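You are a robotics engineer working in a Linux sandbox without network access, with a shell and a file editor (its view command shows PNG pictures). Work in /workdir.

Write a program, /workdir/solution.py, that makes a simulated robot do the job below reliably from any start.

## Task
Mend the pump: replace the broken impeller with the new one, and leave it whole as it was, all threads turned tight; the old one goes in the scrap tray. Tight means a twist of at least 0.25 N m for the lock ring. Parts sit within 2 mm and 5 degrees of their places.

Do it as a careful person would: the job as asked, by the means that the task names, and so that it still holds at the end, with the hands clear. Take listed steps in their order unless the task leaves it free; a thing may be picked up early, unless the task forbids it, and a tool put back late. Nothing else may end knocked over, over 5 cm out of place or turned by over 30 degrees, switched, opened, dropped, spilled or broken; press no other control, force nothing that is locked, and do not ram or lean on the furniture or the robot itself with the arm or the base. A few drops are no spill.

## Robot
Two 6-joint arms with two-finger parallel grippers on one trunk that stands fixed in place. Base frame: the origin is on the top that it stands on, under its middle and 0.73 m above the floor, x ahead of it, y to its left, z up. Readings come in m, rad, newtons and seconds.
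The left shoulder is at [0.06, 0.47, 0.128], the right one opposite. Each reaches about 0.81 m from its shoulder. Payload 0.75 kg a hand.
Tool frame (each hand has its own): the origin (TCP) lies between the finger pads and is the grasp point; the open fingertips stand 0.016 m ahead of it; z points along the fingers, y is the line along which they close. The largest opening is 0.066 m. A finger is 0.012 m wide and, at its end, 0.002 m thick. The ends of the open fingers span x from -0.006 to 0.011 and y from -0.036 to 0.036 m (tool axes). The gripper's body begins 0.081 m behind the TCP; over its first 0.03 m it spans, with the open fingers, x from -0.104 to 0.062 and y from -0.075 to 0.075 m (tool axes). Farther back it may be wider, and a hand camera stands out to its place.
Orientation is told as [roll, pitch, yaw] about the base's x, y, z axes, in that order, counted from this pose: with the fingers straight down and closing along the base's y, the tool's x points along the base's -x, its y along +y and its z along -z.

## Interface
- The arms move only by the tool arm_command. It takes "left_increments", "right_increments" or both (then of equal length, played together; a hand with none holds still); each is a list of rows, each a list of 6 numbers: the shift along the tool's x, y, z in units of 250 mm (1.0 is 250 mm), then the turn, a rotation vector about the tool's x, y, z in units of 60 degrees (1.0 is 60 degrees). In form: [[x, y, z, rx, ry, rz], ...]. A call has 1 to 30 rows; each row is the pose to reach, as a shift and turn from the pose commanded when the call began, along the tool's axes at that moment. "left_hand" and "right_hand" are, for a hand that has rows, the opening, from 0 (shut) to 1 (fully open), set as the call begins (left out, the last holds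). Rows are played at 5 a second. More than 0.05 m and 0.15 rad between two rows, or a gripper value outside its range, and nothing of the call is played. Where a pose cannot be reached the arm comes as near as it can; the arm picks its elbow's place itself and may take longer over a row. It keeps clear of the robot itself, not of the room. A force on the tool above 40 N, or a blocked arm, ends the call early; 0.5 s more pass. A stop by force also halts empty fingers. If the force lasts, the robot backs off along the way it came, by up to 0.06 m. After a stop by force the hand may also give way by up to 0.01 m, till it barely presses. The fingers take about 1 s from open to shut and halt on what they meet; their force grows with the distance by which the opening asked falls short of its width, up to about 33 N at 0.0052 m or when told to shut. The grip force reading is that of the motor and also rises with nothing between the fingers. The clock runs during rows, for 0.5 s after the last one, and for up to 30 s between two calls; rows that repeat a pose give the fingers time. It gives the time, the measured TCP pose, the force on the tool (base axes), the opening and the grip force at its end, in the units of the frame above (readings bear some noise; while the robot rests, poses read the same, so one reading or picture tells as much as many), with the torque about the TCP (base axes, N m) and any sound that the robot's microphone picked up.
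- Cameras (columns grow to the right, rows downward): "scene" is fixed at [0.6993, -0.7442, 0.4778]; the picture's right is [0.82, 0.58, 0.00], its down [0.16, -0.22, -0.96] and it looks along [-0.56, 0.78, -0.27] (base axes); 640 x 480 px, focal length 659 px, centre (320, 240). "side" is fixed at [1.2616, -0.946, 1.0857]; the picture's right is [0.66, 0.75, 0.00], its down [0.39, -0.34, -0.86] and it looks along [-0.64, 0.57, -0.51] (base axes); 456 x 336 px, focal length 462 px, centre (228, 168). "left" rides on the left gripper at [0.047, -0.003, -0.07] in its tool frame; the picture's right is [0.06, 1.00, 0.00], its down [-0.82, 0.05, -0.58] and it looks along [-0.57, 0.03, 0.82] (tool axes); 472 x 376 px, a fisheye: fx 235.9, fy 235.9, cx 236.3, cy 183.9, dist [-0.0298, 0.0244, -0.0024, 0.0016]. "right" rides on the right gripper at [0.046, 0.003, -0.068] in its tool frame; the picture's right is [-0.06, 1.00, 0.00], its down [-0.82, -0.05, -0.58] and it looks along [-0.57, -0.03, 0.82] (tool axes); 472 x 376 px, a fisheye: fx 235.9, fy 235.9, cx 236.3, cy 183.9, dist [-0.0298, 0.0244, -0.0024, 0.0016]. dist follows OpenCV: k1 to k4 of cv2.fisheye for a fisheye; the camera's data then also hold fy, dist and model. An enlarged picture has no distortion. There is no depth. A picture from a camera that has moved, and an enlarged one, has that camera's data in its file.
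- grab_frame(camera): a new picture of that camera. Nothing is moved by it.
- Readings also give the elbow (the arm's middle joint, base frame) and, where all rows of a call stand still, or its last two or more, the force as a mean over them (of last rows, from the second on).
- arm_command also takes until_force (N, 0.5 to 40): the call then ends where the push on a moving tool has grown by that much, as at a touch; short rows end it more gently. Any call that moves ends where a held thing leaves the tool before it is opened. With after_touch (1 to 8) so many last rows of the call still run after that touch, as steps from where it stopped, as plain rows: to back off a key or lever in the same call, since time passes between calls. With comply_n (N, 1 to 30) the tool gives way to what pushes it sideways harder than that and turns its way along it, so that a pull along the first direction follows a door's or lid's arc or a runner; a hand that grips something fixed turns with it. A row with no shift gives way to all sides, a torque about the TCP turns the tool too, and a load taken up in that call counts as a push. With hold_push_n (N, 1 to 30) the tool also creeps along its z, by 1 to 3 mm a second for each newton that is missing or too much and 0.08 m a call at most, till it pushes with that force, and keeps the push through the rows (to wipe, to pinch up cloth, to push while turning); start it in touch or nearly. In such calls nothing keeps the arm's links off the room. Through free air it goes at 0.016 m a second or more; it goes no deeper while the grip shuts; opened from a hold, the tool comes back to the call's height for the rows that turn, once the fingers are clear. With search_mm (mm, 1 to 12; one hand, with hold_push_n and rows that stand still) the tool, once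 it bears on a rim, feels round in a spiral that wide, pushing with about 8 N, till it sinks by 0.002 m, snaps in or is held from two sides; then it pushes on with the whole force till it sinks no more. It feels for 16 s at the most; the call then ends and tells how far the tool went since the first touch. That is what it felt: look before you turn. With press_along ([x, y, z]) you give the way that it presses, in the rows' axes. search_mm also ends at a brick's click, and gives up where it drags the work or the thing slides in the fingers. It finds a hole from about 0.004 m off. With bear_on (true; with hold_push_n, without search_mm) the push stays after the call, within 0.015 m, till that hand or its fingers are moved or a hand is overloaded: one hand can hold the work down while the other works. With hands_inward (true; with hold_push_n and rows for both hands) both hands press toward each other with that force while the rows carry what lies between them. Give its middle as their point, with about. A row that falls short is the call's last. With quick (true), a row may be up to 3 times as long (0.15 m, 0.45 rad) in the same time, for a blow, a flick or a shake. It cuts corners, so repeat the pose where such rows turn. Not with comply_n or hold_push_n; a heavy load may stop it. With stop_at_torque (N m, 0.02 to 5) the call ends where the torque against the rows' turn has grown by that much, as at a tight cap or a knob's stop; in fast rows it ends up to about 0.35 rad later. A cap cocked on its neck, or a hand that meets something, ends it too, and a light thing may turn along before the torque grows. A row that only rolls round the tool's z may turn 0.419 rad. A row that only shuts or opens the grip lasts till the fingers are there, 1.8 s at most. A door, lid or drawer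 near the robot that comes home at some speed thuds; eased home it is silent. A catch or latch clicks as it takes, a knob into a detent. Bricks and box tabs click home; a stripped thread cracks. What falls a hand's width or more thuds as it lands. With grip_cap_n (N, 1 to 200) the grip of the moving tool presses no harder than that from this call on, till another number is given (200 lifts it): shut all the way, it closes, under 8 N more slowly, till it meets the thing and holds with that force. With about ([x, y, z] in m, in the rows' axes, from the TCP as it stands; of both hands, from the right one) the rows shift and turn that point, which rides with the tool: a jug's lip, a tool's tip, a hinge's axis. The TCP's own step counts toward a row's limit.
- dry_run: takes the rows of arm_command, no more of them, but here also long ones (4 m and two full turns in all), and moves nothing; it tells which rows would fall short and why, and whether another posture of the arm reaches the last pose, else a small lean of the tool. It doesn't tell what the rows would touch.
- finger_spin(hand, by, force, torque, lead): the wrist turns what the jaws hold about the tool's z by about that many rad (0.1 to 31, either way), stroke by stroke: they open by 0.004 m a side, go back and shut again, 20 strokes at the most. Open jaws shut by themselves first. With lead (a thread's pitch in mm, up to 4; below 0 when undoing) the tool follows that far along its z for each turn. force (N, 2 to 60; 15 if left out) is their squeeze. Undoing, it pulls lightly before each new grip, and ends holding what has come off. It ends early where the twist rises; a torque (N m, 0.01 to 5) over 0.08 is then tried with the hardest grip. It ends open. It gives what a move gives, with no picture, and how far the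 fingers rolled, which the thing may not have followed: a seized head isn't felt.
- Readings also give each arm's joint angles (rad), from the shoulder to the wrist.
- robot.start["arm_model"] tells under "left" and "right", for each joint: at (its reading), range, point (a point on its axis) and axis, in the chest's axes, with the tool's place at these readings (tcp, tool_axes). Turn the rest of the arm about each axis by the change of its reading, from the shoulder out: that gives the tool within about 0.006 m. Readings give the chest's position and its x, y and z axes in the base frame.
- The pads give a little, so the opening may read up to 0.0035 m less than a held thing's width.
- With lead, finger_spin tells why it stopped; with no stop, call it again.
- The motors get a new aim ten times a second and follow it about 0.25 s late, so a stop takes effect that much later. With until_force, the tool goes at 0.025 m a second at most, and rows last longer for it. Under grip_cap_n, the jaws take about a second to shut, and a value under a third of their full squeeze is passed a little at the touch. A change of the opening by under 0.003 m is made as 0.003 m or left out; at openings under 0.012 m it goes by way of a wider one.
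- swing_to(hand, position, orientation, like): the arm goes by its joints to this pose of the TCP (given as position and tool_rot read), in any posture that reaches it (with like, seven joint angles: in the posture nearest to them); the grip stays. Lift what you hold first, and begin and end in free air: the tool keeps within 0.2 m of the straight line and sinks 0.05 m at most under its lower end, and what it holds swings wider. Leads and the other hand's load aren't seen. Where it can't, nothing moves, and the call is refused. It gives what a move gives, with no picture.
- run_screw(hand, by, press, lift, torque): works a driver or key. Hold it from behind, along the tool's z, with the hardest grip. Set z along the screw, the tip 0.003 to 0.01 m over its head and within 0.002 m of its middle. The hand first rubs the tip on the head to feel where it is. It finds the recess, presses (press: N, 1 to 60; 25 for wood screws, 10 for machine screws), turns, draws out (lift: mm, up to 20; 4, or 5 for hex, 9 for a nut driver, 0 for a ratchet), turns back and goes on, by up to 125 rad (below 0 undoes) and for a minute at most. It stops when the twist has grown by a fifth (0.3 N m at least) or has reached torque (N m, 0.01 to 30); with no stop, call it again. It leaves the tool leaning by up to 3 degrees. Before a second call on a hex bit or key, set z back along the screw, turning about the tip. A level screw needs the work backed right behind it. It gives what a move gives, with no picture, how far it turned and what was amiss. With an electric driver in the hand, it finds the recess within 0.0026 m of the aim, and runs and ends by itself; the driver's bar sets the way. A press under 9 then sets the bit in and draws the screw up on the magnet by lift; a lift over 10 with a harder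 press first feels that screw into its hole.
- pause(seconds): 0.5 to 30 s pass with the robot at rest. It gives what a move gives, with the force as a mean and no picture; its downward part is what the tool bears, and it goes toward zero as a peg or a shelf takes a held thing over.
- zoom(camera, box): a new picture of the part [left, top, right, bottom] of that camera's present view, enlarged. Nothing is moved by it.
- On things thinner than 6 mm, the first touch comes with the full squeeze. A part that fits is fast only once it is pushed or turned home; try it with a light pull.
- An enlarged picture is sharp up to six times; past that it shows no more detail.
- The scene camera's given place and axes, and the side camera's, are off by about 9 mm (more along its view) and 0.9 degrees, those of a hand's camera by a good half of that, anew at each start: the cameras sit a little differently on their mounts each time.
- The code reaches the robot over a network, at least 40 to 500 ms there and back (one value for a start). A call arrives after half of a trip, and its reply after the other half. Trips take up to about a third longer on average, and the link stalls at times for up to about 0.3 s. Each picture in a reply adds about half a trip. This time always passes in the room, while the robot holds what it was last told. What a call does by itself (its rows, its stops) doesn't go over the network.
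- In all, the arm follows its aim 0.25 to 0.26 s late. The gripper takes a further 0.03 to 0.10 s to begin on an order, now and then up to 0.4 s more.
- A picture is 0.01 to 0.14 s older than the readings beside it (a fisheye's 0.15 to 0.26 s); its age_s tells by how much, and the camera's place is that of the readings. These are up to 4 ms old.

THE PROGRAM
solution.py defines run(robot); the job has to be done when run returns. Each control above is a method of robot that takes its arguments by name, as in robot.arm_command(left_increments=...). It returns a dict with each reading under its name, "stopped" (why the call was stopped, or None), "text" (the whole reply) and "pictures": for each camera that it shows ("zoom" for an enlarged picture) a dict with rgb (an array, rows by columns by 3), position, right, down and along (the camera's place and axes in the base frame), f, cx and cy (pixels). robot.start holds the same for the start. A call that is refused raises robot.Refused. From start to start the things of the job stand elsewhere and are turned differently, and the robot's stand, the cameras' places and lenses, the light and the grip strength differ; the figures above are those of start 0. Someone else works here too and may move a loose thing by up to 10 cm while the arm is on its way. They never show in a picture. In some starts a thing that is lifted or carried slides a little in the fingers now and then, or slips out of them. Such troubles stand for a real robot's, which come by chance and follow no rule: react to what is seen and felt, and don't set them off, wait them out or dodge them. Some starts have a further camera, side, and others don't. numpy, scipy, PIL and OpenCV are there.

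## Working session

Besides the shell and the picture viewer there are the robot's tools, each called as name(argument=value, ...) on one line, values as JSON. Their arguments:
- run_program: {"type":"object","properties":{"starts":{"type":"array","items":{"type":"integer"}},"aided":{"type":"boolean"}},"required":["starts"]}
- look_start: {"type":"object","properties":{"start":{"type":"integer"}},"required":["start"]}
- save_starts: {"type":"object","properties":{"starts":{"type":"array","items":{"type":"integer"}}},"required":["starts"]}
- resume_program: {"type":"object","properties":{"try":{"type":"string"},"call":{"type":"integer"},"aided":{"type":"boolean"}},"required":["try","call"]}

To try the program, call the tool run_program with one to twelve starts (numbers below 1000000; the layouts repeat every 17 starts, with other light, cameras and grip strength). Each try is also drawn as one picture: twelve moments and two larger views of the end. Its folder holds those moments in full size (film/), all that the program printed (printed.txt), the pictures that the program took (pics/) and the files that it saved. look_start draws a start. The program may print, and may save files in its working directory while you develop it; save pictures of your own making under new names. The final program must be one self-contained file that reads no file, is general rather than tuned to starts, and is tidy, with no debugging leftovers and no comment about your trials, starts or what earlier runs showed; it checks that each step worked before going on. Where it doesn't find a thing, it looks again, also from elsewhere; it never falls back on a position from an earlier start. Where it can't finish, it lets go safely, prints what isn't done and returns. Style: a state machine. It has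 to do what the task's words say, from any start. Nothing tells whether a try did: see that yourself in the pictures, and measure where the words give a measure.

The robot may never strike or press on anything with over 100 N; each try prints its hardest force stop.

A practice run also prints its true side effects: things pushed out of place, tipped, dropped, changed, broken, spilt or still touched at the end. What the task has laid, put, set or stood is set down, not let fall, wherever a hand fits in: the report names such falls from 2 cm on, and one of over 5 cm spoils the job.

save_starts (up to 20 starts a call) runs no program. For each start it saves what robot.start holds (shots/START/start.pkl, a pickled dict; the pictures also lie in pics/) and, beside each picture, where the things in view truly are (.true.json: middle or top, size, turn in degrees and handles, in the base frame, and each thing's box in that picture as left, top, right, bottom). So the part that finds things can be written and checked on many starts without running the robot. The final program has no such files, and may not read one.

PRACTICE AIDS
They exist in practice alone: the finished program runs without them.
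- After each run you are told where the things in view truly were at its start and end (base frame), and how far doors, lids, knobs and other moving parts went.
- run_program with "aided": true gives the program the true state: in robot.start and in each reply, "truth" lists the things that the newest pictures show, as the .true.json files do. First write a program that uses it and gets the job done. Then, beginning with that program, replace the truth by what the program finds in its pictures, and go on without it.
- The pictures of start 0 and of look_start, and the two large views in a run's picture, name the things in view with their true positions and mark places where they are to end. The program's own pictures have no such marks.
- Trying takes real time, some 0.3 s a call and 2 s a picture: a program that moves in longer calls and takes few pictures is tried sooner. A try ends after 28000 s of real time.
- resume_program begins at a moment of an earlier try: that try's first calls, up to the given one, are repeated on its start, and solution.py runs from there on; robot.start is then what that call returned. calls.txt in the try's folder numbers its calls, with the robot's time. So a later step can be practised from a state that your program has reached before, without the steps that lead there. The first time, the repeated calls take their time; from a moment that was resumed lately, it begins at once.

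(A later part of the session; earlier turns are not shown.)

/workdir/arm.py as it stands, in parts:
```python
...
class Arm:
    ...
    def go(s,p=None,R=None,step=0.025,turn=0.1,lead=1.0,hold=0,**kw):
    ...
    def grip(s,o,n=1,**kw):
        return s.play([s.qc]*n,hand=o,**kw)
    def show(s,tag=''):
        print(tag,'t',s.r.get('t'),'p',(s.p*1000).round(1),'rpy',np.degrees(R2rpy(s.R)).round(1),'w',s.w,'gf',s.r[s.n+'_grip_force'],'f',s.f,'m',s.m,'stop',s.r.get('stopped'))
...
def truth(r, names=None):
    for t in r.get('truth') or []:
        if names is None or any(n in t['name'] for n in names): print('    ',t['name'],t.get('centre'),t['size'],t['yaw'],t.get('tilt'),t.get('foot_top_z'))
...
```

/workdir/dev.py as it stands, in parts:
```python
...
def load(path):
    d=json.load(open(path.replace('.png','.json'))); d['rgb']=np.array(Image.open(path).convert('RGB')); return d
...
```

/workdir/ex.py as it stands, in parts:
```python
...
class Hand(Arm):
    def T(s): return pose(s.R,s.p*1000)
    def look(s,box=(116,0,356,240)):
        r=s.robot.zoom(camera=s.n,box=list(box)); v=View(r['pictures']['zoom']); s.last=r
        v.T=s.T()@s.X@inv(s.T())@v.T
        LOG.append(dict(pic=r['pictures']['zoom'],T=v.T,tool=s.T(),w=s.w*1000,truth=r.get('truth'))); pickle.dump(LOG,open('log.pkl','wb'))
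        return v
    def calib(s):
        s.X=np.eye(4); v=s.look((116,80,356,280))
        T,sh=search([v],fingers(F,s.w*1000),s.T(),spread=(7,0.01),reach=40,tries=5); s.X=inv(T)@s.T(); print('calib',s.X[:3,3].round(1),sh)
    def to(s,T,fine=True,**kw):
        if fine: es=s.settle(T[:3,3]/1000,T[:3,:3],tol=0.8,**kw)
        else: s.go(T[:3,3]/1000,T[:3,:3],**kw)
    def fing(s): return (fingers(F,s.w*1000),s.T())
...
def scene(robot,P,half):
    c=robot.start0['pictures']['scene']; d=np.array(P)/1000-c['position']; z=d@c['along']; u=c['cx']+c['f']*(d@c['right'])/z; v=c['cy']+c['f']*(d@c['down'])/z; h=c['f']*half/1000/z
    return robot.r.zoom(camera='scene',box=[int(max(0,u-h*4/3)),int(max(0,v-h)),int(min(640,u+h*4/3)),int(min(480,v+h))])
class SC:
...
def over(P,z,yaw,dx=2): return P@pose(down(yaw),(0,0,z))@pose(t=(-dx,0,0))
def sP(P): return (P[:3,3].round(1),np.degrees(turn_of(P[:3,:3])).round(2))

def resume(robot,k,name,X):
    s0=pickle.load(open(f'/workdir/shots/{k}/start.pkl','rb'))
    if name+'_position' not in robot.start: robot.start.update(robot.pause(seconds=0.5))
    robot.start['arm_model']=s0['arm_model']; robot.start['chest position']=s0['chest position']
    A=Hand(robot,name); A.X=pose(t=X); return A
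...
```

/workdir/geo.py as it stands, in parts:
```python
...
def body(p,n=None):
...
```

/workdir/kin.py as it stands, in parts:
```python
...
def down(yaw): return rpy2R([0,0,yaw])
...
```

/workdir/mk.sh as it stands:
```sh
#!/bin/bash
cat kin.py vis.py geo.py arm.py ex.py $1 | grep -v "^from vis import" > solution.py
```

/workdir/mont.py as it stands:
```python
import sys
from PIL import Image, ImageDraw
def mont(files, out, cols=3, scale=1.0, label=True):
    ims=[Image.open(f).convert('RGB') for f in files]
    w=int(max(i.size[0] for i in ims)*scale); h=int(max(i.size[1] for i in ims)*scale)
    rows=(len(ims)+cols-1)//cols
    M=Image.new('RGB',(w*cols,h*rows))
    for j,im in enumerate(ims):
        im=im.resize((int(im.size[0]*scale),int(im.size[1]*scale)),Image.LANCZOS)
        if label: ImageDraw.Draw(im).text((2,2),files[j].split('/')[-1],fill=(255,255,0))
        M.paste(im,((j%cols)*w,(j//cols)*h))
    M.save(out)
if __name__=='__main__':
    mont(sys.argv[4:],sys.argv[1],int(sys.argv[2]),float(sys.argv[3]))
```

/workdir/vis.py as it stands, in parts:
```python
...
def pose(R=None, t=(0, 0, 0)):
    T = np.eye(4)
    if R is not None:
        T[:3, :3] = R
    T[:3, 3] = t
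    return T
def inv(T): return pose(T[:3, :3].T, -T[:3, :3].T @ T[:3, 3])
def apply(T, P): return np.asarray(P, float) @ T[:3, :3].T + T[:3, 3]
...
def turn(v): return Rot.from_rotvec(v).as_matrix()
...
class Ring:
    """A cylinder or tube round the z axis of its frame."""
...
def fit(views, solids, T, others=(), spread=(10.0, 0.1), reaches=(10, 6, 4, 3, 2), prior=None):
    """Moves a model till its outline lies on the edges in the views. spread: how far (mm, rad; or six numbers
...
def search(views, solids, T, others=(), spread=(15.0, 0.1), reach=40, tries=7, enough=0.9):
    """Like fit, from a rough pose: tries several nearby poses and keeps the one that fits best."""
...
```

run_program(starts=[0], aided=true)

```text
start 0: the program ran to its end; ended at 52 s after 57 calls; force stops 0; side effects: none; picture: runs/016_start0/film.png
truly, at the start (base frame, m): new impeller middle [0.167, -0.095, 0.041], turned 113.0 degrees; pump cover middle [0.185, 0.05, 0.105], turned 90.0 degrees; slip ring middle [0.185, 0.05, 0.09], turned 90.0 degrees; lock ring middle [0.185, 0.05, 0.082], turned 90.0 degrees; inlet strainer middle [0.185, 0.05, 0.133], turned 90.0 degrees; scrap tray top [0.151, 0.262, 0.004], turned 66.0 degrees; scrap tray middle [0.151, 0.262, 0.018], turned 66.0 degrees; pump body middle [0.185, 0.05, 0.038], turned 90.0 degrees; pump parts board middle [0.13, -0.212, 0.019], turned 95.0 degrees
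truly, at the end (base frame, m): new impeller middle [0.167, -0.095, 0.041], turned 113.0 degrees; pump cover middle [0.185, 0.05, 0.105], turned 90.0 degrees; slip ring middle [0.185, 0.05, 0.09], turned 90.0 degrees; lock ring middle [0.185, 0.05, 0.082], turned 90.0 degrees; inlet strainer middle [0.185, 0.05, 0.133], turned 90.0 degrees; scrap tray top [0.151, 0.262, 0.004], turned 66.0 degrees; pump body middle [0.185, 0.05, 0.038], turned 90.0 degrees; scrap tray middle [0.151, 0.262, 0.018], turned 66.0 degrees; pump parts board middle [0.13, -0.212, 0.019], turned 95.0 degrees; pump leaflet middle [-0.182, 0.064, 0.133], turned 97.0 degrees
ght_grip_force: 0.1\nright_joint angles: [0.002, -0.335, 0.0, 1.585, -0.002, 1.901, -0.003]\nright_elbow: [0.018, -0.47, 0.431]\nleft joints allow a turn about the tool's z of: [2.967, -2.967]\nchest position: [-0.0, 0.0, 0.128]\nchest axes: [[1.0, 0.0, 0.0], [0.0, 1.0, 0.0], [0.0, 0.0, 1.0]]", 't': 4.5, 'left_position': [0.1874, 0.051, 0.2083], 'left_tool_rot': [0.009, 0.007, -1.283], 'left_force': [-2.4, 8.2, -2.9], 'left_moment': [0.1, 0.01, 0.02], 'left_width': 0.066, 'left_grip_force': 0.0, 'left_joint angles': [1.279, 0.278, 0.0, 1.269, -0.009, 1.604, -0.005], 'left_elbow': [0.1001, 0.3371, 0.3999], 'right_position': [0.3007, -0.4698, 0.3259], 'right_tool_rot': [-0.002, 0.007, 0.003], 'right_force': [-0.3, -0.3, -0.9], 'right_moment': [0.03, 0.06, 0.0], 'right_width': 0.066, 'right_grip_force': 0.1, 'right_joint angles': [0.002, -0.335, 0.0, 1.585, -0.002, 1.901, -0.003], 'right_elbow': [0.018, -0.47, 0.431], "left joints allow a turn about the tool's z of": [2.967, -2.967], 'chest position': [-0.0, 0.0, 0.128], 'chest axes': [[1.0, 0.0, 0.0], [0.0, 1.0, 0.0], [0.0, 0.0, 1.0]], 'truth': [{'name': 'new impeller', 'centre':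 [0.167, -0.095, 0.041], 'size': [0.036, 0.036, 0.064], 'yaw': 113.0, 'tilt': 0, 'foot_top_z': [0.009, 0.073]}, {'name': 'pump cover', 'centre': [0.185, 0.05, 0.105], 'size': [0.05, 0.05, 0.042], 'yaw': 90.0, 'tilt': 0, 'foot_top_z': [0.084, 0.126]}, {'name': 'slip ring', 'centre': [0.185, 0.05, 0.09], 'size': [0.05, 0.049, 0.005], 'yaw': 90.0, 'tilt': 0, 'foot_top_z': [0.088, 0.093]}, {'name': 'lock ring', 'centre': [0.185, 0.05, 0.082], 'size': [0.06, 0.06, 0.03], 'yaw': 90.0, 'tilt': 0, 'foot_top_z': [0.067, 0.097]}, {'name': 'inlet strainer', 'centre': [0.185, 0.05, 0.133], 'size': [0.044, 0.044, 0.038], 'yaw': 90.0, 'tilt': 0, 'foot_top_z': [0.114, 0.152]}, {'name': 'scrap tray', 'top': [0.151, 0.262, 0.004], 'size': [0.15, 0.12], 'yaw': 66.0}, {'name': 'pump body', 'centre': [0.185, 0.05, 0.038], 'size': [0.15, 0.11, 0.075], 'yaw': 90.0, 'tilt': 0, 'foot_top_z': [0.0, 0.075]}, {'name': 'scrap tray', 'centre': [0.151, 0.262, 0.018], 'size': [0.16, 0.13, 0.035], 'yaw': 66.0, 'tilt': 0, 'foot_top_z': [0.0, 0.035]}, {'name': 'pump parts board', 'centre': [0.13, -0.212, 0.019], 'size': [0.26, 0.28, 0.038], 'yaw': 95.0, 'tilt': 0, 'foot_top_z': [0.0, 0.038]}, {'name': 'pump leaflet', 'centre': [-0.182, 0.064, 0.133], 'size': [0.42, 0.193, 0.265], 'yaw': 97.0, 'tilt': 0, 'foot_top_z': [0.0, 0.265]}], 'pictures': {}}
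63.12688994407654
```

```bash
cd /workdir; python3 -c "
import numpy as np
np.set_printoptions(suppress=True,linewidth=200,precision=1)
L=np.load('runs/016_start0/log.npy')
for i,l in enumerate(L): print(i,'q',(l[6:12]-L[0,6:12])*1e3,' raw',(l[12:18]-L[0,12:18])*1e3,l[18:24]*1000)
"
```

```text
0 q [0. 0. 0. 0. 0. 0.]  raw [0. 0. 0. 0. 0. 0.] [  187.3    50.6   208.6     9.      5.  -1284. ]
1 q [ 0.3  0.6 -1.2  0.   0.6  0.3]  raw [ 0.  0. -2.  0.  0.  0.] [  187.2    50.4   208.7     9.      5.  -1284. ]
2 q [ 0.5 -0.1 -0.5  0.  -1.4  0.5]  raw [ 0.  0. -2.  0. -2.  0.] [  187.2    50.2   208.8     9.      3.  -1284. ]
3 q [ 0.6  0.6 -1.9  0.  -0.7  0.6]  raw [ 0.  1. -3.  0. -2.  0.] [  187.2    50.    208.9     9.      3.  -1284. ]
4 q [ 1.2  1.4 -2.4  0.  -1.   1.2]  raw [ 0.  1. -3.  0. -2.  0.] [  187.     49.7   208.7     9.      3.  -1284. ]
5 q [ 1.4  1.4 -2.7  0.  -1.7  0.4]  raw [ 0.  1. -3.  0. -2.  0.] [  187.     49.5   208.8     9.      2.  -1285. ]
6 q [ 1.4  1.7 -3.2  0.  -1.5  0.4]  raw [ 0.  1. -5.  0. -2.  0.] [  187.     49.4   208.8     9.      2.  -1285. ]
7 q [ 1.6  2.5 -4.3  0.  -1.2  0.6]  raw [ 0.  1. -5.  0. -2.  0.] [  187.     49.2   208.8     9.      2.  -1285. ]
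8 q [ 1.   3.2 -6.3  0.   0.2 -0. ]  raw [ 0.  1. -5.  0. -2.  0.] [  187.3    49.1   209.1     9.      2.  -1285. ]
9 q [ 1.3  3.4 -6.3  0.  -0.1  0.3]  raw [ 0.  3. -5.  0. -2.  0.] [  187.2    49.    209.      9.      2.  -1285. ]
10 q [ 1.5  3.7 -6.7  0.   0.  -0.5]  raw [ 0.  3. -7.  0. -2.  0.] [  187.1    48.9   209.      9.      2.  -1286. ]
11 q [ 1.9  2.8 -4.8  0.  -5.  -0. ]  raw [ 2.  3. -5.  0. -5.  0.] [  187.1    48.3   208.8     9.     -2.  -1286. ]
12 q [ 3.   3.  -3.1  2.  -8.9 -0.9]  raw [ 2.  3. -5.  2. -9.  0.] [  186.4    47.6   208.2     7.     -4.  -1288. ]
13 q [ 4.1  9.  -5.5  2.  -1.5  0.1]  raw [ 4.  8. -5.  2. -2.  2.] [  185.8    48.    206.3     7.      7.  -1288. ]
14 q [ 6.1  8.7 -4.5  2.  -2.2  2.2]  raw [ 5.  8. -5.  2. -2.  3.] [  184.9    47.8   206.1     7.      7.  -1288. ]
15 q [ 6.6 11.1 -4.7  5.  -0.4  2.7]  raw [ 5. 10. -5.  6. -2.  3.] [  184.1    47.7   205.1     4.     11.  -1288. ]
16 q [ 6.9 11.4 -4.4  5.  -1.   3. ]  raw [ 7. 12. -5.  6. -2.  3.] [  184.     47.6   204.9     4.     11.  -1288. ]
17 q [ 7.1 15.7 -4.   6.   2.4  3.3]  raw [ 7. 15. -5.  6.  2.  3.] [  183.6    47.9   202.9     3.     19.  -1288. ]
18 q [ 7.1 15.7 -3.4  6.   1.7  3.3]  raw [ 7. 15. -5.  6.  2.  3.] [  183.6    47.9   202.7     3.     19.  -1288. ]
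19 q [ 8.6 16.1 -3.   6.   0.9  2.8]  raw [ 9. 15. -5.  6.  2.  5.] [  183.     47.6   202.4     3.     19.  -1290. ]
20 q [ 9.4 21.  -5.4  5.   7.4  3.6]  raw [ 9. 20. -5.  6.  7.  5.] [  182.7    48.    201.      4.     28.  -1290. ]
21 q [10.7 20.4 -3.2  5.   5.8  4.9]  raw [11. 20. -5.  6.  5.  5.] [  182.1    48.    200.6     4.     28.  -1290. ]
22 q [10.9 23.2 -2.6  9.1  5.4  5.2]  raw [11. 24. -3.  9.  7.  5.] [  181.3    47.6   199.2     0.     31.  -1290. ]
23 q [11.4 23.6 -0.8  9.1  7.2  5.7]  raw [11. 24. -2. 11.  7.  5.] [  180.9    48.2   198.5     0.     35.  -1290. ]
24 q [10.4 22.9  1.5 11.   3.6  4.8]  raw [11. 24.  0. 11.  3.  5.] [  181.     48.    198.1    -2.     33.  -1290. ]
25 q [11.9 23.6  1.9 11.1  6.5  6.3]  raw [12. 24.  0. 11.  7.  7.] [  180.2    48.4   197.7    -2.     37.  -1290. ]
26 q [13.6 25.1  2.5  9.2  7.5  7.9]  raw [12. 24.  2. 11.  7.  7.] [  179.8    48.5   196.9     0.     40.  -1290. ]
27 q [13.6 24.6  4.5  9.5  5.9 14.9]  raw [12. 24.  4. 11.  7. 15.] [  179.7    48.6   196.5     0.     40.  -1283. ]
28 q [15.1 25.4  5.   9.6  6.6 18.4]  raw [14. 26.  4. 11.  7. 19.] [  179.     48.6   196.      0.     42.  -1281. ]
29 q [15.5 32.2  5.5  9.9 13.4 18.8]  raw [14. 33.  4. 11. 12. 19.] [  178.5    49.5   193.      0.     56.  -1281. ]
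30 q [15.5 33.6  5.1 11.9 14.4 18.9]  raw [14. 33.  4. 12. 14. 19.] [  178.1    49.4   192.5    -2.     58.  -1281. ]
31 q [15.3 33.7  5.9 11.9 13.4 18.7]  raw [14. 34.  4. 12. 14. 19.] [  178.2    49.4   192.2    -2.     58.  -1281. ]
32 q [15.4 33.4  6.6 11.6 11.  13.8]  raw [14. 34.  4. 12. 12. 14.] [  178.3    49.1   192.1    -2.     56.  -1286. ]
33 q [15.4 33.4  6.6 11.6 11.  13.8]  raw [14. 34.  4. 12. 12. 14.] [  178.3    49.1   192.1    -2.     56.  -1286. ]
34 q [15.3 34.7  3.5 11.5  9.8 13.7]  raw [14. 34.  4. 12.  9. 14.] [  178.6    48.2   192.4    -2.     53.  -1286. ]
35 q [15.1 34.4  3.9 11.5  9.6 13.4]  raw [14. 34.  4. 12.  7. 14.] [  178.7    48.3   192.4    -2.     53.  -1286. ]
36 q [14.2 34.1  4.1 11.6  8.8 14.5]  raw [12. 34.  4. 12.  7. 14.] [  179.1    48.3   192.5    -2.     52.  -1284. ]
37 q [12.9 35.2  3.1 11.4  7.7 11.3]  raw [12. 34.  4. 12.  7. 12.] [  179.8    48.    192.3    -2.     51.  -1286. ]
38 q [13.1 34.4  2.7  9.4  3.9 12.4]  raw [12. 34.  4. 11.  2. 12.] [  180.3    47.3   192.7     0.     46.  -1285. ]
39 q [13.  34.9  1.7  9.4  4.5 12.3]  raw [12. 34.  2.  9.  2. 12.] [  180.4    47.2   192.8     0.     46.  -1285. ]
40 q [12.9 34.5  1.6  9.4  4.9 12.2]  raw [12. 34.  2.  9.  3. 12.] [  180.4    47.3   193.      0.     46.  -1285. ]
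41 q [11.5 34.5  1.6  7.3  4.9 10.7]  raw [11. 33.  2.  7.  3. 10.] [  181.4    47.6   193.      2.     46.  -1285. ]
42 q [11.1 35.1 -0.2  7.3  6.2 10.3]  raw [11. 33.  0.  7.  3. 10.] [  181.6    47.5   193.3     2.     46.  -1285. ]
43 q [10.5 33.7 -2.4  6.3  5.7 10.6]  raw [ 9. 33. -3.  7.  5. 10.] [  182.2    47.2   194.5     3.     42.  -1284. ]
44 q [ 9.6 32.3 -5.4  6.2  6.1  9.8]  raw [ 9. 33. -9.  6.  7.  8.] [  182.7    46.9   196.      3.     38.  -1284. ]
45 q [10.  32.6 -6.5  4.3  5.9 10.1]  raw [ 9. 33. -9.  4.  7.  8.] [  183.     46.7   196.2     5.     37.  -1284. ]
46 q [ 8.8 32.7 -7.5  4.1 -2.2  8. ]  raw [ 7. 33. -9.  4. -4.  8.] [  184.     45.1   196.4     5.     28.  -1285. ]
47 q [ 6.1 32.9 -7.1  4.1 -2.8  5.2]  raw [ 5. 33. -9.  4. -4.  5.] [  185.2    45.4   196.2     5.     28.  -1285. ]
48 q [ 5.8 32.9 -8.1  4.1  0.2  5. ]  raw [ 5. 33. -9.  4.  0.  5.] [  185.2    45.8   196.5     5.     30.  -1285. ]
49 q [ 5.9 31.1 -6.4  0.1 -1.7  4.9]  raw [ 5. 31. -9.  0.  0.  5.] [  185.9    46.1   196.8     9.     28.  -1285. ]
50 q [ 6.  31.2 -8.9  0.1 -1.3  5. ]  raw [  5.  31. -10.   0.   0.   5.] [  186.     45.7   197.5     9.     26.  -1285. ]
51 q [  4.9  31.7 -10.7   0.    0.    3.9]  raw [  4.  31. -12.   0.   0.   3.] [  186.5    45.7   197.8     9.     26.  -1285. ]
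52 q [  3.5  31.7 -12.7  -0.    0.    1.5]  raw [  4.  31. -12.   0.   0.   2.] [  187.2    45.5   198.4     9.     24.  -1286. ]
53 q [  3.6  31.5 -14.2   0.   -6.3   3.7]  raw [  2.  31. -14.   0.  -9.   2.] [  187.6    44.    198.9     9.     16.  -1284. ]
54 q [  2.5  31.7 -15.1  -0.   -5.6   0.5]  raw [  2.  29. -14.   0.  -9.   2.] [  188.1    44.1   199.1     9.     16.  -1286. ]
```

```bash
cd /workdir
cat > e13.py <<'E'
def run(robot):
    A=resume(robot,0,'left',(3.8,0.3,-10)); sc=SC(robot,0); yaw=-1.28
    P=pose(turn(np.radians([-0.3,-1.8,-1.7])),(189.4,46,-1.6))
    S=body(G)+[Ring(CREAM,25.8,66,75,21),Ring(SHADE,20.9,60,66,use=False),Ring(BROWN,6,66,87)]
    A.grip(0.45,n=1)
    for z in (112,):
        A.to(over(P,z,yaw,3),step=0.005); P,sh=fit([A.look()],S,P,[A.fing()],spread=(5,0.03)); print(z,sP(P),sh)
    A.to(over(P,93,yaw,3),step=0.003); P,sh=fit([A.look()],S,P,[A.fing()],spread=(5,0.03)); print(sP(P),sh,(inv(P)@A.T()@[3,0,16,1]).round(1))
    A.grip(0,n=3); A.show('grip'); A.look(); scene(sc,(185,50,85),35)
    for z in (100,110,125,140,160):
        A.to(over(P,z,yaw,3),step=0.003,fine=False); A.show(z); A.look()
        truth(scene(sc,(185,50,max(85,z-45)),50),['body','broken'])
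    Q=P@pose(t=(-34,212,4))
    A.to(over(Q,160,yaw,3),step=0.02,fine=False); A.look()
    for z in (90,76,72):
        A.to(over(Q,z,yaw,3),step=0.005,fine=False); A.show(z)
        truth(scene(sc,(151,262,40),60),['broken'])
    A.look()
    A.grip(0.65,n=2); A.to(over(Q,160,yaw,3),step=0.01,fine=False); A.look(); truth(scene(sc,(151,262,40),60),['broken'])
    A.to(over(P,130,yaw,3),step=0.02,fine=False); A.look(); A.look((176,60,296,180));
    A.to(over(P@pose(t=(10,-35,0)),110,yaw,3),step=0.02,fine=False); A.look(); A.look((176,10,296,130));
E
./mk.sh e13.py
```

```text
(no output)
```

resume_program(try="runs/014_start0", call=205, aided=true)

```text
start 0: the program ran to its end; ended at 252 s after 48 calls; force stops 0; side effects: none; picture: runs/017_start0/film.png
truly, at the start (base frame, m): new impeller middle [0.167, -0.095, 0.041], turned 113.0 degrees; pump cover middle [0.185, 0.05, 0.105], turned 90.0 degrees; slip ring middle [0.185, 0.05, 0.09], turned 90.0 degrees; lock ring middle [0.185, 0.05, 0.082], turned 90.0 degrees; inlet strainer middle [0.185, 0.05, 0.133], turned 90.0 degrees; scrap tray top [0.151, 0.262, 0.004], turned 66.0 degrees; scrap tray middle [0.151, 0.262, 0.018], turned 66.0 degrees; pump body middle [0.185, 0.05, 0.038], turned 90.0 degrees; pump parts board middle [0.13, -0.212, 0.019], turned 95.0 degrees
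truly, at the end (base frame, m): new impeller middle [0.167, -0.095, 0.041], turned 113.0 degrees; wear plate middle [0.278, 0.025, 0.01], turned 96.0 degrees; sealing ring middle [0.278, 0.026, 0.011], turned 96.0 degrees; pump cover middle [0.288, 0.118, 0.021], turned 91.0 degrees; lock ring middle [0.288, 0.117, 0.015], turned -25.0 degrees; inlet strainer middle [0.288, 0.118, 0.049], turned 91.0 degrees; broken impeller middle [0.157, 0.259, 0.036], turned 93.0 degrees; scrap tray top [0.151, 0.262, 0.004], turned 66.0 degrees; pump body middle [0.186, 0.049, 0.038], turned 90.0 degrees; pump parts board middle [0.13, -0.212, 0.019], turned 95.0 degrees; scrap tray middle [0.151, 0.262, 0.018], turned 66.0 degrees; pump leaflet middle [-0.182, 0.064, 0.133], turned 97.0 degrees
112 (array([189.7,  46.1,  -2.3]), array([ 0.65, -1.44, -1.73])) 0.5409842133522034
(array([188.8,  46.5,  -2. ]), array([ 0.22, -1.25, -1.88])) 0.49928203225135803 [-0.2 -1.3 76.5  1. ]
grip t 221.6 p [187.1  42.2  90.3] rpy [  1.4   0.4 -75.4] w 0.0105 gf 33.1 f [ 2.4 -7.1 -0.8] m [ 0.02  0.04 -0.02] stop None
100 t 223.2 p [187.1  43.8  91.1] rpy [  1.    0.8 -75. ] w 0.0105 gf 32.4 f [ 0.6 -5.5 -3.1] m [-0.32 -0.13 -0.05] stop None
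     broken impeller [0.186, 0.05, 0.057] [0.036, 0.036, 0.064] 91.0 3 [0.024, 0.09]
     pump body [0.186, 0.049, 0.038] [0.15, 0.11, 0.075] 90.0 0 [0.0, 0.075]
110 t 225.4 p [187.   44.1 106.9] rpy [  1.3   0.3 -75.3] w 0.0105 gf 33.5 f [-1.   0.9 -5.2] m [-0.09  0.05  0.03] stop None
     broken impeller [0.186, 0.05, 0.073] [0.036, 0.036, 0.064] 91.0 3 [0.04, 0.106]
     pump body [0.186, 0.049, 0.038] [0.15, 0.11, 0.075] 90.0 0 [0.0, 0.075]
125 t 227.6 p [187.2  42.3 123.7] rpy [  1.6  -0.6 -75.4] w 0.0105 gf 33.3 f [-0.3 -0.2 -5. ] m [-0.16  0.04 -0.03] stop None
     broken impeller [0.186, 0.048, 0.09] [0.036, 0.036, 0.064] 91.0 3 [0.057, 0.123]
     pump body [0.186, 0.049, 0.038] [0.15, 0.11, 0.075] 90.0 0 [0.0, 0.075]
140 t 229.6 p [186.4  43.  138.5] rpy [  1.2  -0.4 -75. ] w 0.0105 gf 33.0 f [ 0.1  0.1 -4.4] m [-0.17 -0.02  0.01] stop None
     broken impeller [0.185, 0.049, 0.104] [0.036, 0.036, 0.064] 92.0 3 [0.071, 0.137]
     pump body [0.186, 0.049, 0.038] [0.15, 0.11, 0.075] 90.0 0 [0.0, 0.075]
160 t 232.2 p [186.   43.6 159.7] rpy [  1.6   0.  -75.9] w 0.0105 gf 32.9 f [-0.1  0.1 -3.9] m [-0.12  0.    0.01] stop None
     broken impeller [0.185, 0.05, 0.126] [0.036, 0.036, 0.064] 91.0 3 [0.093, 0.159]
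     pump body [0.186, 0.049, 0.038] [0.15, 0.11, 0.075] 90.0 0 [0.0, 0.075]
90 t 239.4 p [162.5 256.7  93.9] rpy [  1.2  -0.5 -75.6] w 0.0105 gf 32.6 f [-0.1  0.4  3.1] m [ 0.12  0.01 -0.02] stop None
     broken impeller [0.16, 0.262, 0.059] [0.036, 0.036, 0.064] 92.0 4 [0.026, 0.092]
76 t 241.0 p [160.1 255.9  77.6] rpy [  1.6  -0.4 -75.1] w 0.0105 gf 32.9 f [-0.3  1.   3.7] m [0.14 0.09 0.03] stop None
     broken impeller [0.157, 0.261, 0.043] [0.036, 0.036, 0.064] 92.0 3 [0.009, 0.076]
72 t 242.0 p [159.9 255.8  74.3] rpy [  1.1  -0.1 -75.2] w 0.0105 gf 33.5 f [ 0.1 -0.7  4. ] m [0.16 0.05 0.01] stop None
     broken impeller [0.157, 0.261, 0.04] [0.036, 0.036, 0.064] 92.0 3 [0.007, 0.072]
     broken impeller [0.157, 0.259, 0.036] [0.036, 0.036, 0.064] 93.0 0 [0.004, 0.068]
```

```bash
cd /workdir/runs/017_start0; head -12 printed.txt; tail -1 calls.txt; cd pics; ls *.png | tr '\n' ' '; F=$(ls *.png); set -- $F; python3 /workdir/mont.py /tmp/a.png 3 0.8 $3 $4 ${12} ${13} ${14} ${15} $(ls *.png | tail -6) 
```

```text
112 (array([189.7,  46.1,  -2.3]), array([ 0.65, -1.44, -1.73])) 0.5409842133522034
(array([188.8,  46.5,  -2. ]), array([ 0.22, -1.25, -1.88])) 0.49928203225135803 [-0.2 -1.3 76.5  1. ]
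grip t 221.6 p [187.1  42.2  90.3] rpy [  1.4   0.4 -75.4] w 0.0105 gf 33.1 f [ 2.4 -7.1 -0.8] m [ 0.02  0.04 -0.02] stop None
100 t 223.2 p [187.1  43.8  91.1] rpy [  1.    0.8 -75. ] w 0.0105 gf 32.4 f [ 0.6 -5.5 -3.1] m [-0.32 -0.13 -0.05] stop None
     broken impeller [0.186, 0.05, 0.057] [0.036, 0.036, 0.064] 91.0 3 [0.024, 0.09]
     pump body [0.186, 0.049, 0.038] [0.15, 0.11, 0.075] 90.0 0 [0.0, 0.075]
110 t 225.4 p [187.   44.1 106.9] rpy [  1.3   0.3 -75.3] w 0.0105 gf 33.5 f [-1.   0.9 -5.2] m [-0.09  0.05  0.03] stop None
     broken impeller [0.186, 0.05, 0.073] [0.036, 0.036, 0.064] 91.0 3 [0.04, 0.106]
     pump body [0.186, 0.049, 0.038] [0.15, 0.11, 0.075] 90.0 0 [0.0, 0.075]
125 t 227.6 p [187.2  42.3 123.7] rpy [  1.6  -0.6 -75.4] w 0.0105 gf 33.3 f [-0.3 -0.2 -5. ] m [-0.16  0.04 -0.03] stop None
     broken impeller [0.186, 0.048, 0.09] [0.036, 0.036, 0.064] 91.0 3 [0.057, 0.123]
     pump body [0.186, 0.049, 0.038] [0.15, 0.11, 0.075] 90.0 0 [0.0, 0.075]
253 251.6 s zoom
241_zoom.png 245_zoom.png 253_zoom.png 255_zoom.png 256_zoom.png 258_zoom.png 259_zoom.png 261_zoom.png 262_zoom.png 264_zoom.png 266_zoom.png 268_zoom.png 269_zoom.png 271_zoom.png 272_zoom.png 274_zoom.png 276_zoom.png 279_zoom.png 281_zoom.png 282_zoom.png 285_zoom.png 286_zoom.png 288_zoom.png 289_zoom.png 291_zoom.png 292_zoom.png 
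```

View /tmp/a.png

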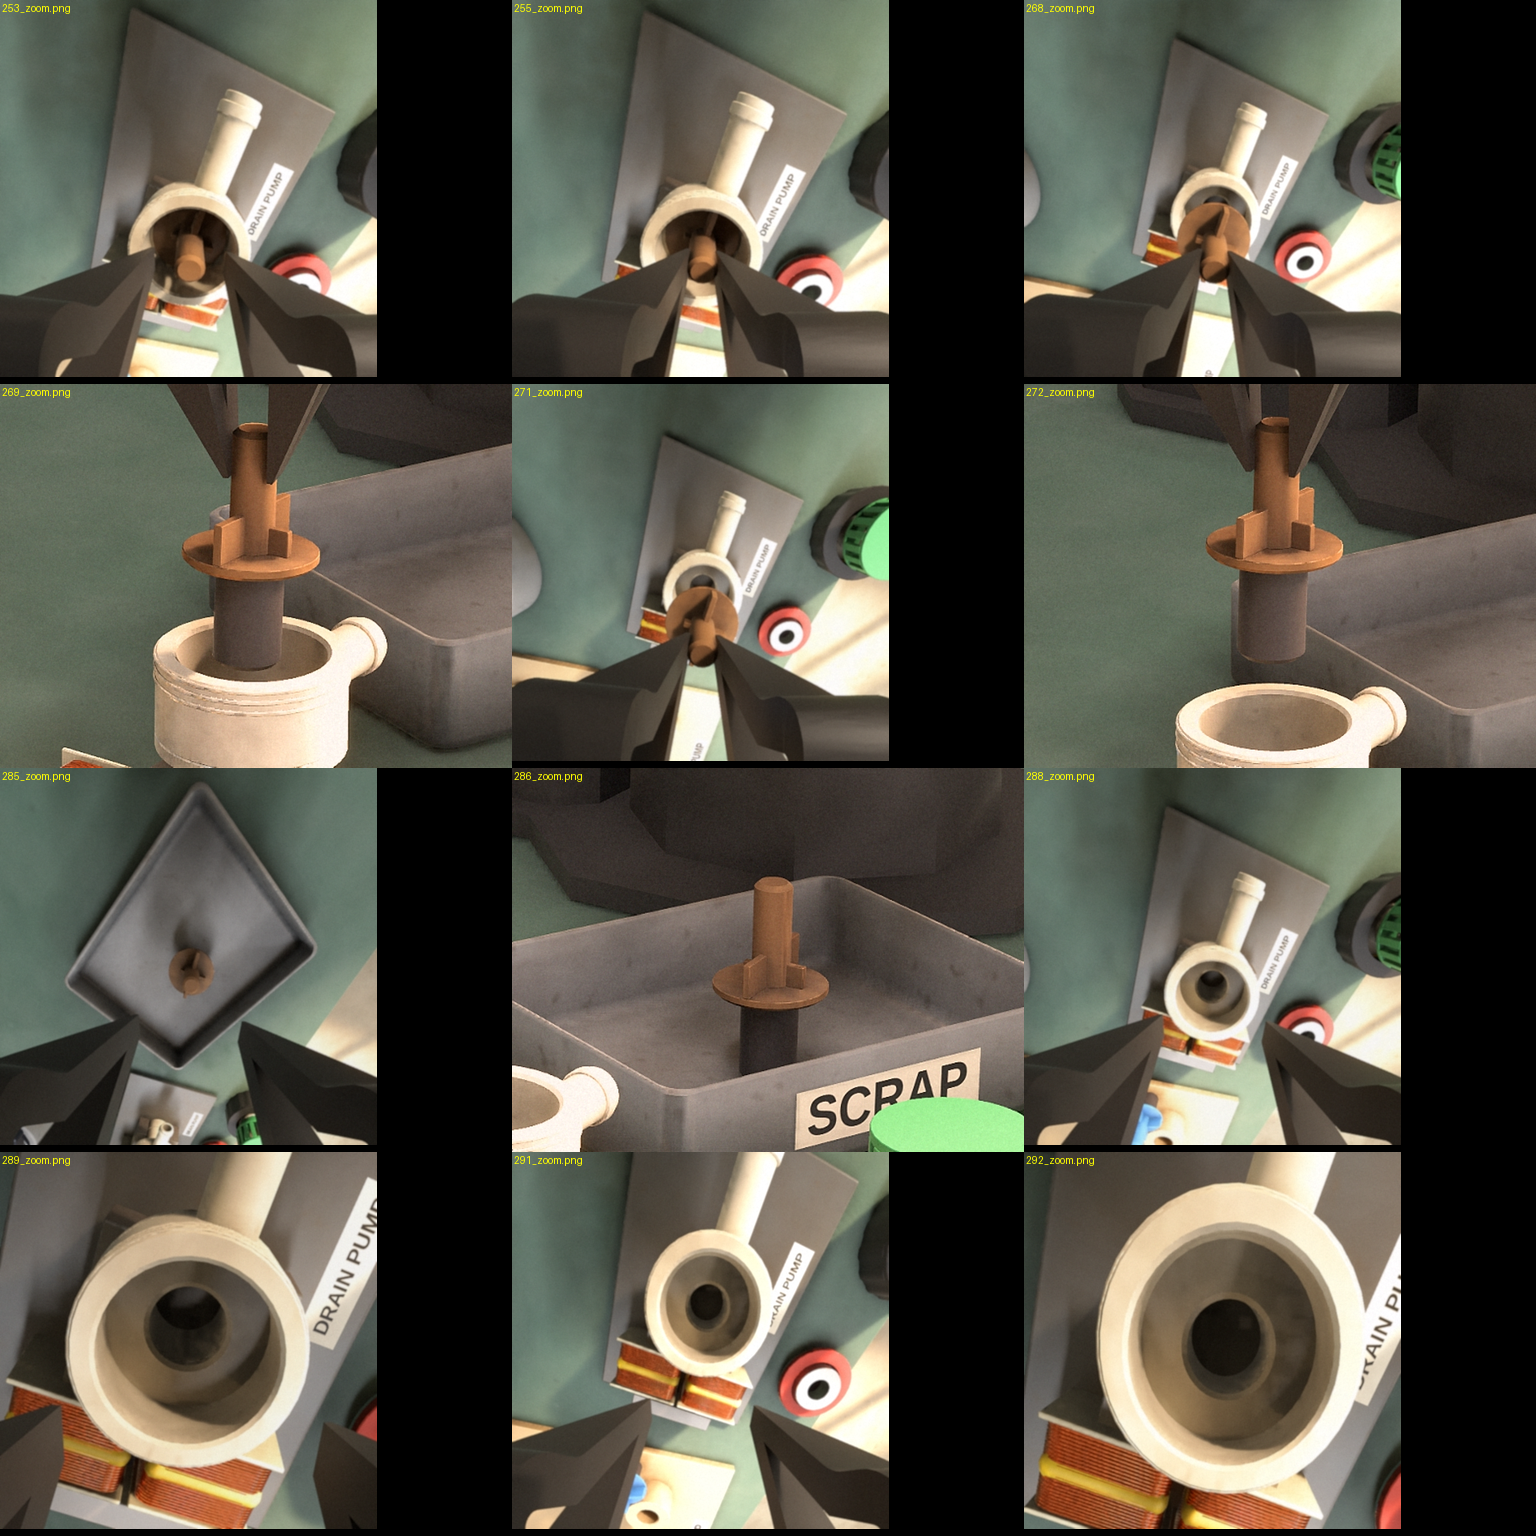

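```bash
cd /workdir
cat >> geo.py <<'E'
def impeller(c=BLUE): return [Ring(BLACK,9,0,27),Ring(c,18,27,29),Ring(c,5.8,29,63)]
def opened(): return body(G)+[Ring(CREAM,25.8,66,75,20.3),Ring((150,135,110),20.2,60,66.2,use=False)]
E
cat > e14.py <<'E'
def run(robot):
    L=resume(robot,0,'left',(3.8,0.3,-10)); sc=SC(robot,0); yaw=1.29
    L.go([0.2,0.1,0.2]); L.go([0.25,0.27,0.25],down(-0.8))
    robot.start.update(robot.pause(seconds=0.5)); A=Hand(robot,'right')
    A.go([0.22,-0.25,0.22],down(0.9)); A.go([0.167,-0.095,0.16],down(yaw),hold=1); A.calib()
    v=A.look(); S=impeller()
    N,sh=search([v],S,pose(t=(167,-95,9)),[A.fing()],spread=(10,0.02)); print(sP(N),sh)
    P,sh=search([v],body(G)+opened(),pose(t=(186,49,0)),[A.fing()],spread=(10,0.04)); print('pump',sP(P),sh)
    N=pose(P[:3,:3],N[:3,3])
    A.grip(0.5)
    for z in (110,88):
        A.to(over(N,z,yaw,3),step=0.008); N,sh=fit([A.look()],S,N,[A.fing()],spread=(5,0.01)); print(z,sP(N),sh)
    A.to(over(N,58,yaw,3),step=0.004,fine=False); A.to(over(N,64,yaw,3),step=0.003); N,sh=fit([A.look()],S,N,[A.fing()],spread=(5,0.01)); print(sP(N),sh,(inv(N)@A.T()@[3,0,16,1]).round(1))
    A.grip(0,n=3); A.show('grip'); H=inv(A.T())@N
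    A.to(over(N,150,yaw,3),step=0.006,fine=False); truth(scene(sc,(167,-95,120),50),['new'])
    N,sh=fit([A.look((176,100,296,220))],S,A.T()@H,[A.fing()],spread=(2,0.08)); H=inv(A.T())@N; print('held',sP(H@pose(down(0))),sh)
    A.to(over(P,155,yaw,3),step=0.015,fine=False)
    S=opened()
    for z in (90,75,62,54,46,36,27):
        P,sh=fit([A.look()],S,P,[A.fing(),(impeller(),A.T()@H)],spread=(5,0.03)); print(z,sP(P),sh)
        Hh=pose(t=H[:3,3])@pose(H[:3,:3]); T=over(P,z+60,yaw,3); want=apply(P,[0,0,z]); T[:3,3]+=want-(T@H)[:3,3]
        A.to(T,step=0.003,fine=z>50); A.show(z); print('  foot',(inv(P)@A.T()@H)[:3,3].round(1))
        truth(scene(sc,(185,50,85),45),['new','body'])
    A.grip(0.4,n=2); truth(scene(sc,(185,50,85),45),['new','body'])
    A.to(over(P,130,yaw,3),step=0.005,fine=False); A.look()
    A.go([0.2,-0.05,0.19]); A.go([0.24,-0.28,0.25],down(0.8))
E
./mk.sh e14.py
```

```text
(no output)
```

resume_program(try="runs/017_start0", call=253, aided=true)

```text
start 0: the program ran to its end; ended at 326 s after 75 calls; force stops 0; side effects: none; picture: runs/018_start0/film.png
truly, at the start (base frame, m): new impeller middle [0.167, -0.095, 0.041], turned 113.0 degrees; pump cover middle [0.185, 0.05, 0.105], turned 90.0 degrees; slip ring middle [0.185, 0.05, 0.09], turned 90.0 degrees; lock ring middle [0.185, 0.05, 0.082], turned 90.0 degrees; inlet strainer middle [0.185, 0.05, 0.133], turned 90.0 degrees; scrap tray top [0.151, 0.262, 0.004], turned 66.0 degrees; scrap tray middle [0.151, 0.262, 0.018], turned 66.0 degrees; pump body middle [0.185, 0.05, 0.038], turned 90.0 degrees; pump parts board middle [0.13, -0.212, 0.019], turned 95.0 degrees
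truly, at the end (base frame, m): new impeller middle [0.186, 0.049, 0.056], turned 109.0 degrees; wear plate middle [0.278, 0.025, 0.01], turned 96.0 degrees; sealing ring middle [0.278, 0.026, 0.011], turned 96.0 degrees; pump cover middle [0.288, 0.118, 0.021], turned 91.0 degrees; lock ring middle [0.288, 0.117, 0.015], turned -25.0 degrees; inlet strainer middle [0.288, 0.118, 0.049], turned 91.0 degrees; broken impeller middle [0.157, 0.259, 0.036], turned 93.0 degrees; scrap tray top [0.151, 0.262, 0.004], turned 66.0 degrees; scrap tray middle [0.151, 0.262, 0.018], turned 66.0 degrees; pump parts board middle [0.13, -0.212, 0.019], turned 95.0 degrees; pump body middle [0.186, 0.049, 0.038], turned 90.0 degrees
5]
75 (array([188.7,  44.7,  -0.5]), array([-0.6 ,  0.16,  0.81])) 0.8260082006454468
75 t 300.9 p [190.2  47.  135.2] rpy [ 0.   0.7 74.8] w 0.0105 gf 32.7 f [ 2.6 11.1  0.2] m [ 0.21 -0.02  0.  ] stop None
  foot [-0.4 -0.5 74.9]
     new impeller [0.185, 0.046, 0.105] [0.036, 0.036, 0.064] 113.0 1 [0.072, 0.137]
     pump body [0.186, 0.049, 0.038] [0.15, 0.11, 0.075] 90.0 0 [0.0, 0.075]
62 (array([188.6,  44.7,  -0.5]), array([-0.53,  0.1 ,  0.93])) 0.8030590415000916
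62 t 305.6 p [190.1  47.4 121.6] rpy [-0.1  0.4 74.7] w 0.0105 gf 32.9 f [1.  2.7 0.4] m [ 0.13 -0.06 -0.02] stop None
  foot [-0.1  0.4 61.3]
     new impeller [0.186, 0.047, 0.09] [0.036, 0.036, 0.064] 110.0 1 [0.057, 0.122]
     pump body [0.186, 0.049, 0.038] [0.15, 0.11, 0.075] 90.0 0 [0.0, 0.075]
54 (array([188.7,  45.2,  -0.6]), array([-0.33,  0.03,  0.9 ])) 0.7786557078361511
54 t 311.7 p [190.5  46.9 114.7] rpy [-0.2  0.4 74.7] w 0.0105 gf 32.4 f [-0.8 -5.3  0.1] m [ 0.35 -0.18 -0.02] stop None
  foot [ 0.4 -0.4 54.5]
     new impeller [0.186, 0.047, 0.083] [0.036, 0.036, 0.064] 110.0 1 [0.05, 0.115]
     pump body [0.186, 0.049, 0.038] [0.15, 0.11, 0.075] 90.0 0 [0.0, 0.075]
46 (array([188.9,  45.7,  -0.5]), array([-0.05,  0.04,  0.89])) 0.7248432636260986
46 t 313.4 p [190.3  47.5 106.5] rpy [ 0.1  0.  74.6] w 0.0105 gf 33.3 f [ 3.2 10.6  1.8] m [-0.21  0.   -0.05] stop None
  foot [-0.2  0.5 46.2]
     new impeller [0.186, 0.048, 0.075] [0.036, 0.036, 0.064] 109.0 1 [0.042, 0.107]
     pump body [0.186, 0.049, 0.038] [0.15, 0.11, 0.075] 90.0 0 [0.0, 0.075]
36 (array([188.8,  45.7,  -0.2]), array([-0.35,  0.18,  0.94])) 0.7386595010757446
36 t 315.3 p [191.   48.4  97.9] rpy [ 0.5  0.1 75.1] w 0.0105 gf 33.1 f [0.5 1.8 2.3] m [-0.06  0.   -0.01] stop None
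  foot [ 0.1  1.2 37.4]
     new impeller [0.187, 0.049, 0.066] [0.036, 0.036, 0.064] 110.0 2 [0.033, 0.098]
     pump body [0.186, 0.049, 0.038] [0.15, 0.11, 0.075] 90.0 0 [0.0, 0.075]
27 (array([188.8,  45.5,  -0.2]), array([-0.37,  0.26,  0.94])) 0.7147303223609924
27 t 317.2 p [190.1  47.8  88.7] rpy [ 0.2  0.1 74.3] w 0.0105 gf 33.2 f [1.  4.3 3.4] m [-0.1   0.07  0.01] stop None
  foot [-0.5  0.8 28.1]
     new impeller [0.186, 0.049, 0.057] [0.036, 0.036, 0.064] 109.0 1 [0.024, 0.089]
     pump body [0.186, 0.049, 0.038] [0.15, 0.11, 0.075] 90.0 0 [0.0, 0.075]
     new impeller [0.186, 0.049, 0.056] [0.036, 0.036, 0.064] 109.0 0 [0.024, 0.088]
     pump body [0.186, 0.049, 0.038] [0.15, 0.11, 0.075] 90.0 0 [0.0, 0.075]
```

```bash
cd /workdir/runs/018_start0; head -22 printed.txt; tail -1 calls.txt; cd pics; ls *.png | tr '\n' ' '; F=$(ls *.png); set -- $F; python3 /workdir/mont.py /tmp/a.png 4 0.7 $2 $3 $5 $6 $7 $8 $9 ${12} $(ls *.png | tail -8) 
```

```text
calib [10.1 -8.3 -9.6] 0.9605323672294617
(array([170.3, -99.5,  10.1]), array([ 0.04,  0.02, -0.  ])) 0.9218188524246216
pump (array([185.6,  45.2,  -1.5]), array([-0.94,  0.35,  0.84])) 0.738505482673645
110 (array([170.4, -99. ,   7.4]), array([-0.82,  0.36,  0.84])) 0.9208662509918213
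88 (array([170.3, -98.9,   7.2]), array([-0.76,  0.34,  0.84])) 0.8250151872634888
(array([171.1, -98.6,   7.3]), array([-0.71,  0.31,  0.84])) 0.729027271270752 [ 0.9 -0.4 48.3  1. ]
grip t 285.6 p [173.3 -95.7  71.3] rpy [ 0.2  0.8 74.8] w 0.0105 gf 33.4 f [-0.5  1.8  6.7] m [ 0.07 -0.04 -0.02] stop None
     new impeller [0.166, -0.093, 0.125] [0.036, 0.036, 0.064] 113.0 1 [0.093, 0.157]
held (array([ 1.6,  1.1, 60.8]), array([-2.69, -1.37, 73.94])) 0.8374495506286621
90 (array([188.7,  46.2,  -0.1]), array([-0.56,  0.23,  0.85])) 0.8367984890937805
90 t 297.8 p [190.2  48.9 153.1] rpy [ 0.4  0.4 75. ] w 0.0105 gf 32.7 f [-0.5 -5.3 -0.5] m [ 0.19 -0.07 -0.02] stop None
  foot [-0.8  0.2 92.4]
     new impeller [0.185, 0.049, 0.122] [0.036, 0.036, 0.064] 113.0 1 [0.09, 0.155]
     pump body [0.186, 0.049, 0.038] [0.15, 0.11, 0.075] 90.0 0 [0.0, 0.075]
75 (array([188.7,  44.7,  -0.5]), array([-0.6 ,  0.16,  0.81])) 0.8260082006454468
75 t 300.9 p [190.2  47.  135.2] rpy [ 0.   0.7 74.8] w 0.0105 gf 32.7 f [ 2.6 11.1  0.2] m [ 0.21 -0.02  0.  ] stop None
  foot [-0.4 -0.5 74.9]
     new impeller [0.185, 0.046, 0.105] [0.036, 0.036, 0.064] 113.0 1 [0.072, 0.137]
     pump body [0.186, 0.049, 0.038] [0.15, 0.11, 0.075] 90.0 0 [0.0, 0.075]
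62 (array([188.6,  44.7,  -0.5]), array([-0.53,  0.1 ,  0.93])) 0.8030590415000916
62 t 305.6 p [190.1  47.4 121.6] rpy [-0.1  0.4 74.7] w 0.0105 gf 32.9 f [1.  2.7 0.4] m [ 0.13 -0.06 -0.02] stop None
  foot [-0.1  0.4 61.3]
328 326.1 s arm_command
294_zoom.png 300_zoom.png 301_zoom.png 310_zoom.png 316_zoom.png 325_zoom.png 328_zoom.png 329_zoom.png 331_zoom.png 339_zoom.png 340_zoom.png 343_zoom.png 344_zoom.png 349_zoom.png 350_zoom.png 358_zoom.png 359_zoom.png 361_zoom.png 362_zoom.png 364_zoom.png 365_zoom.png 367_zoom.png 369_zoom.png 371_zoom.png 
```

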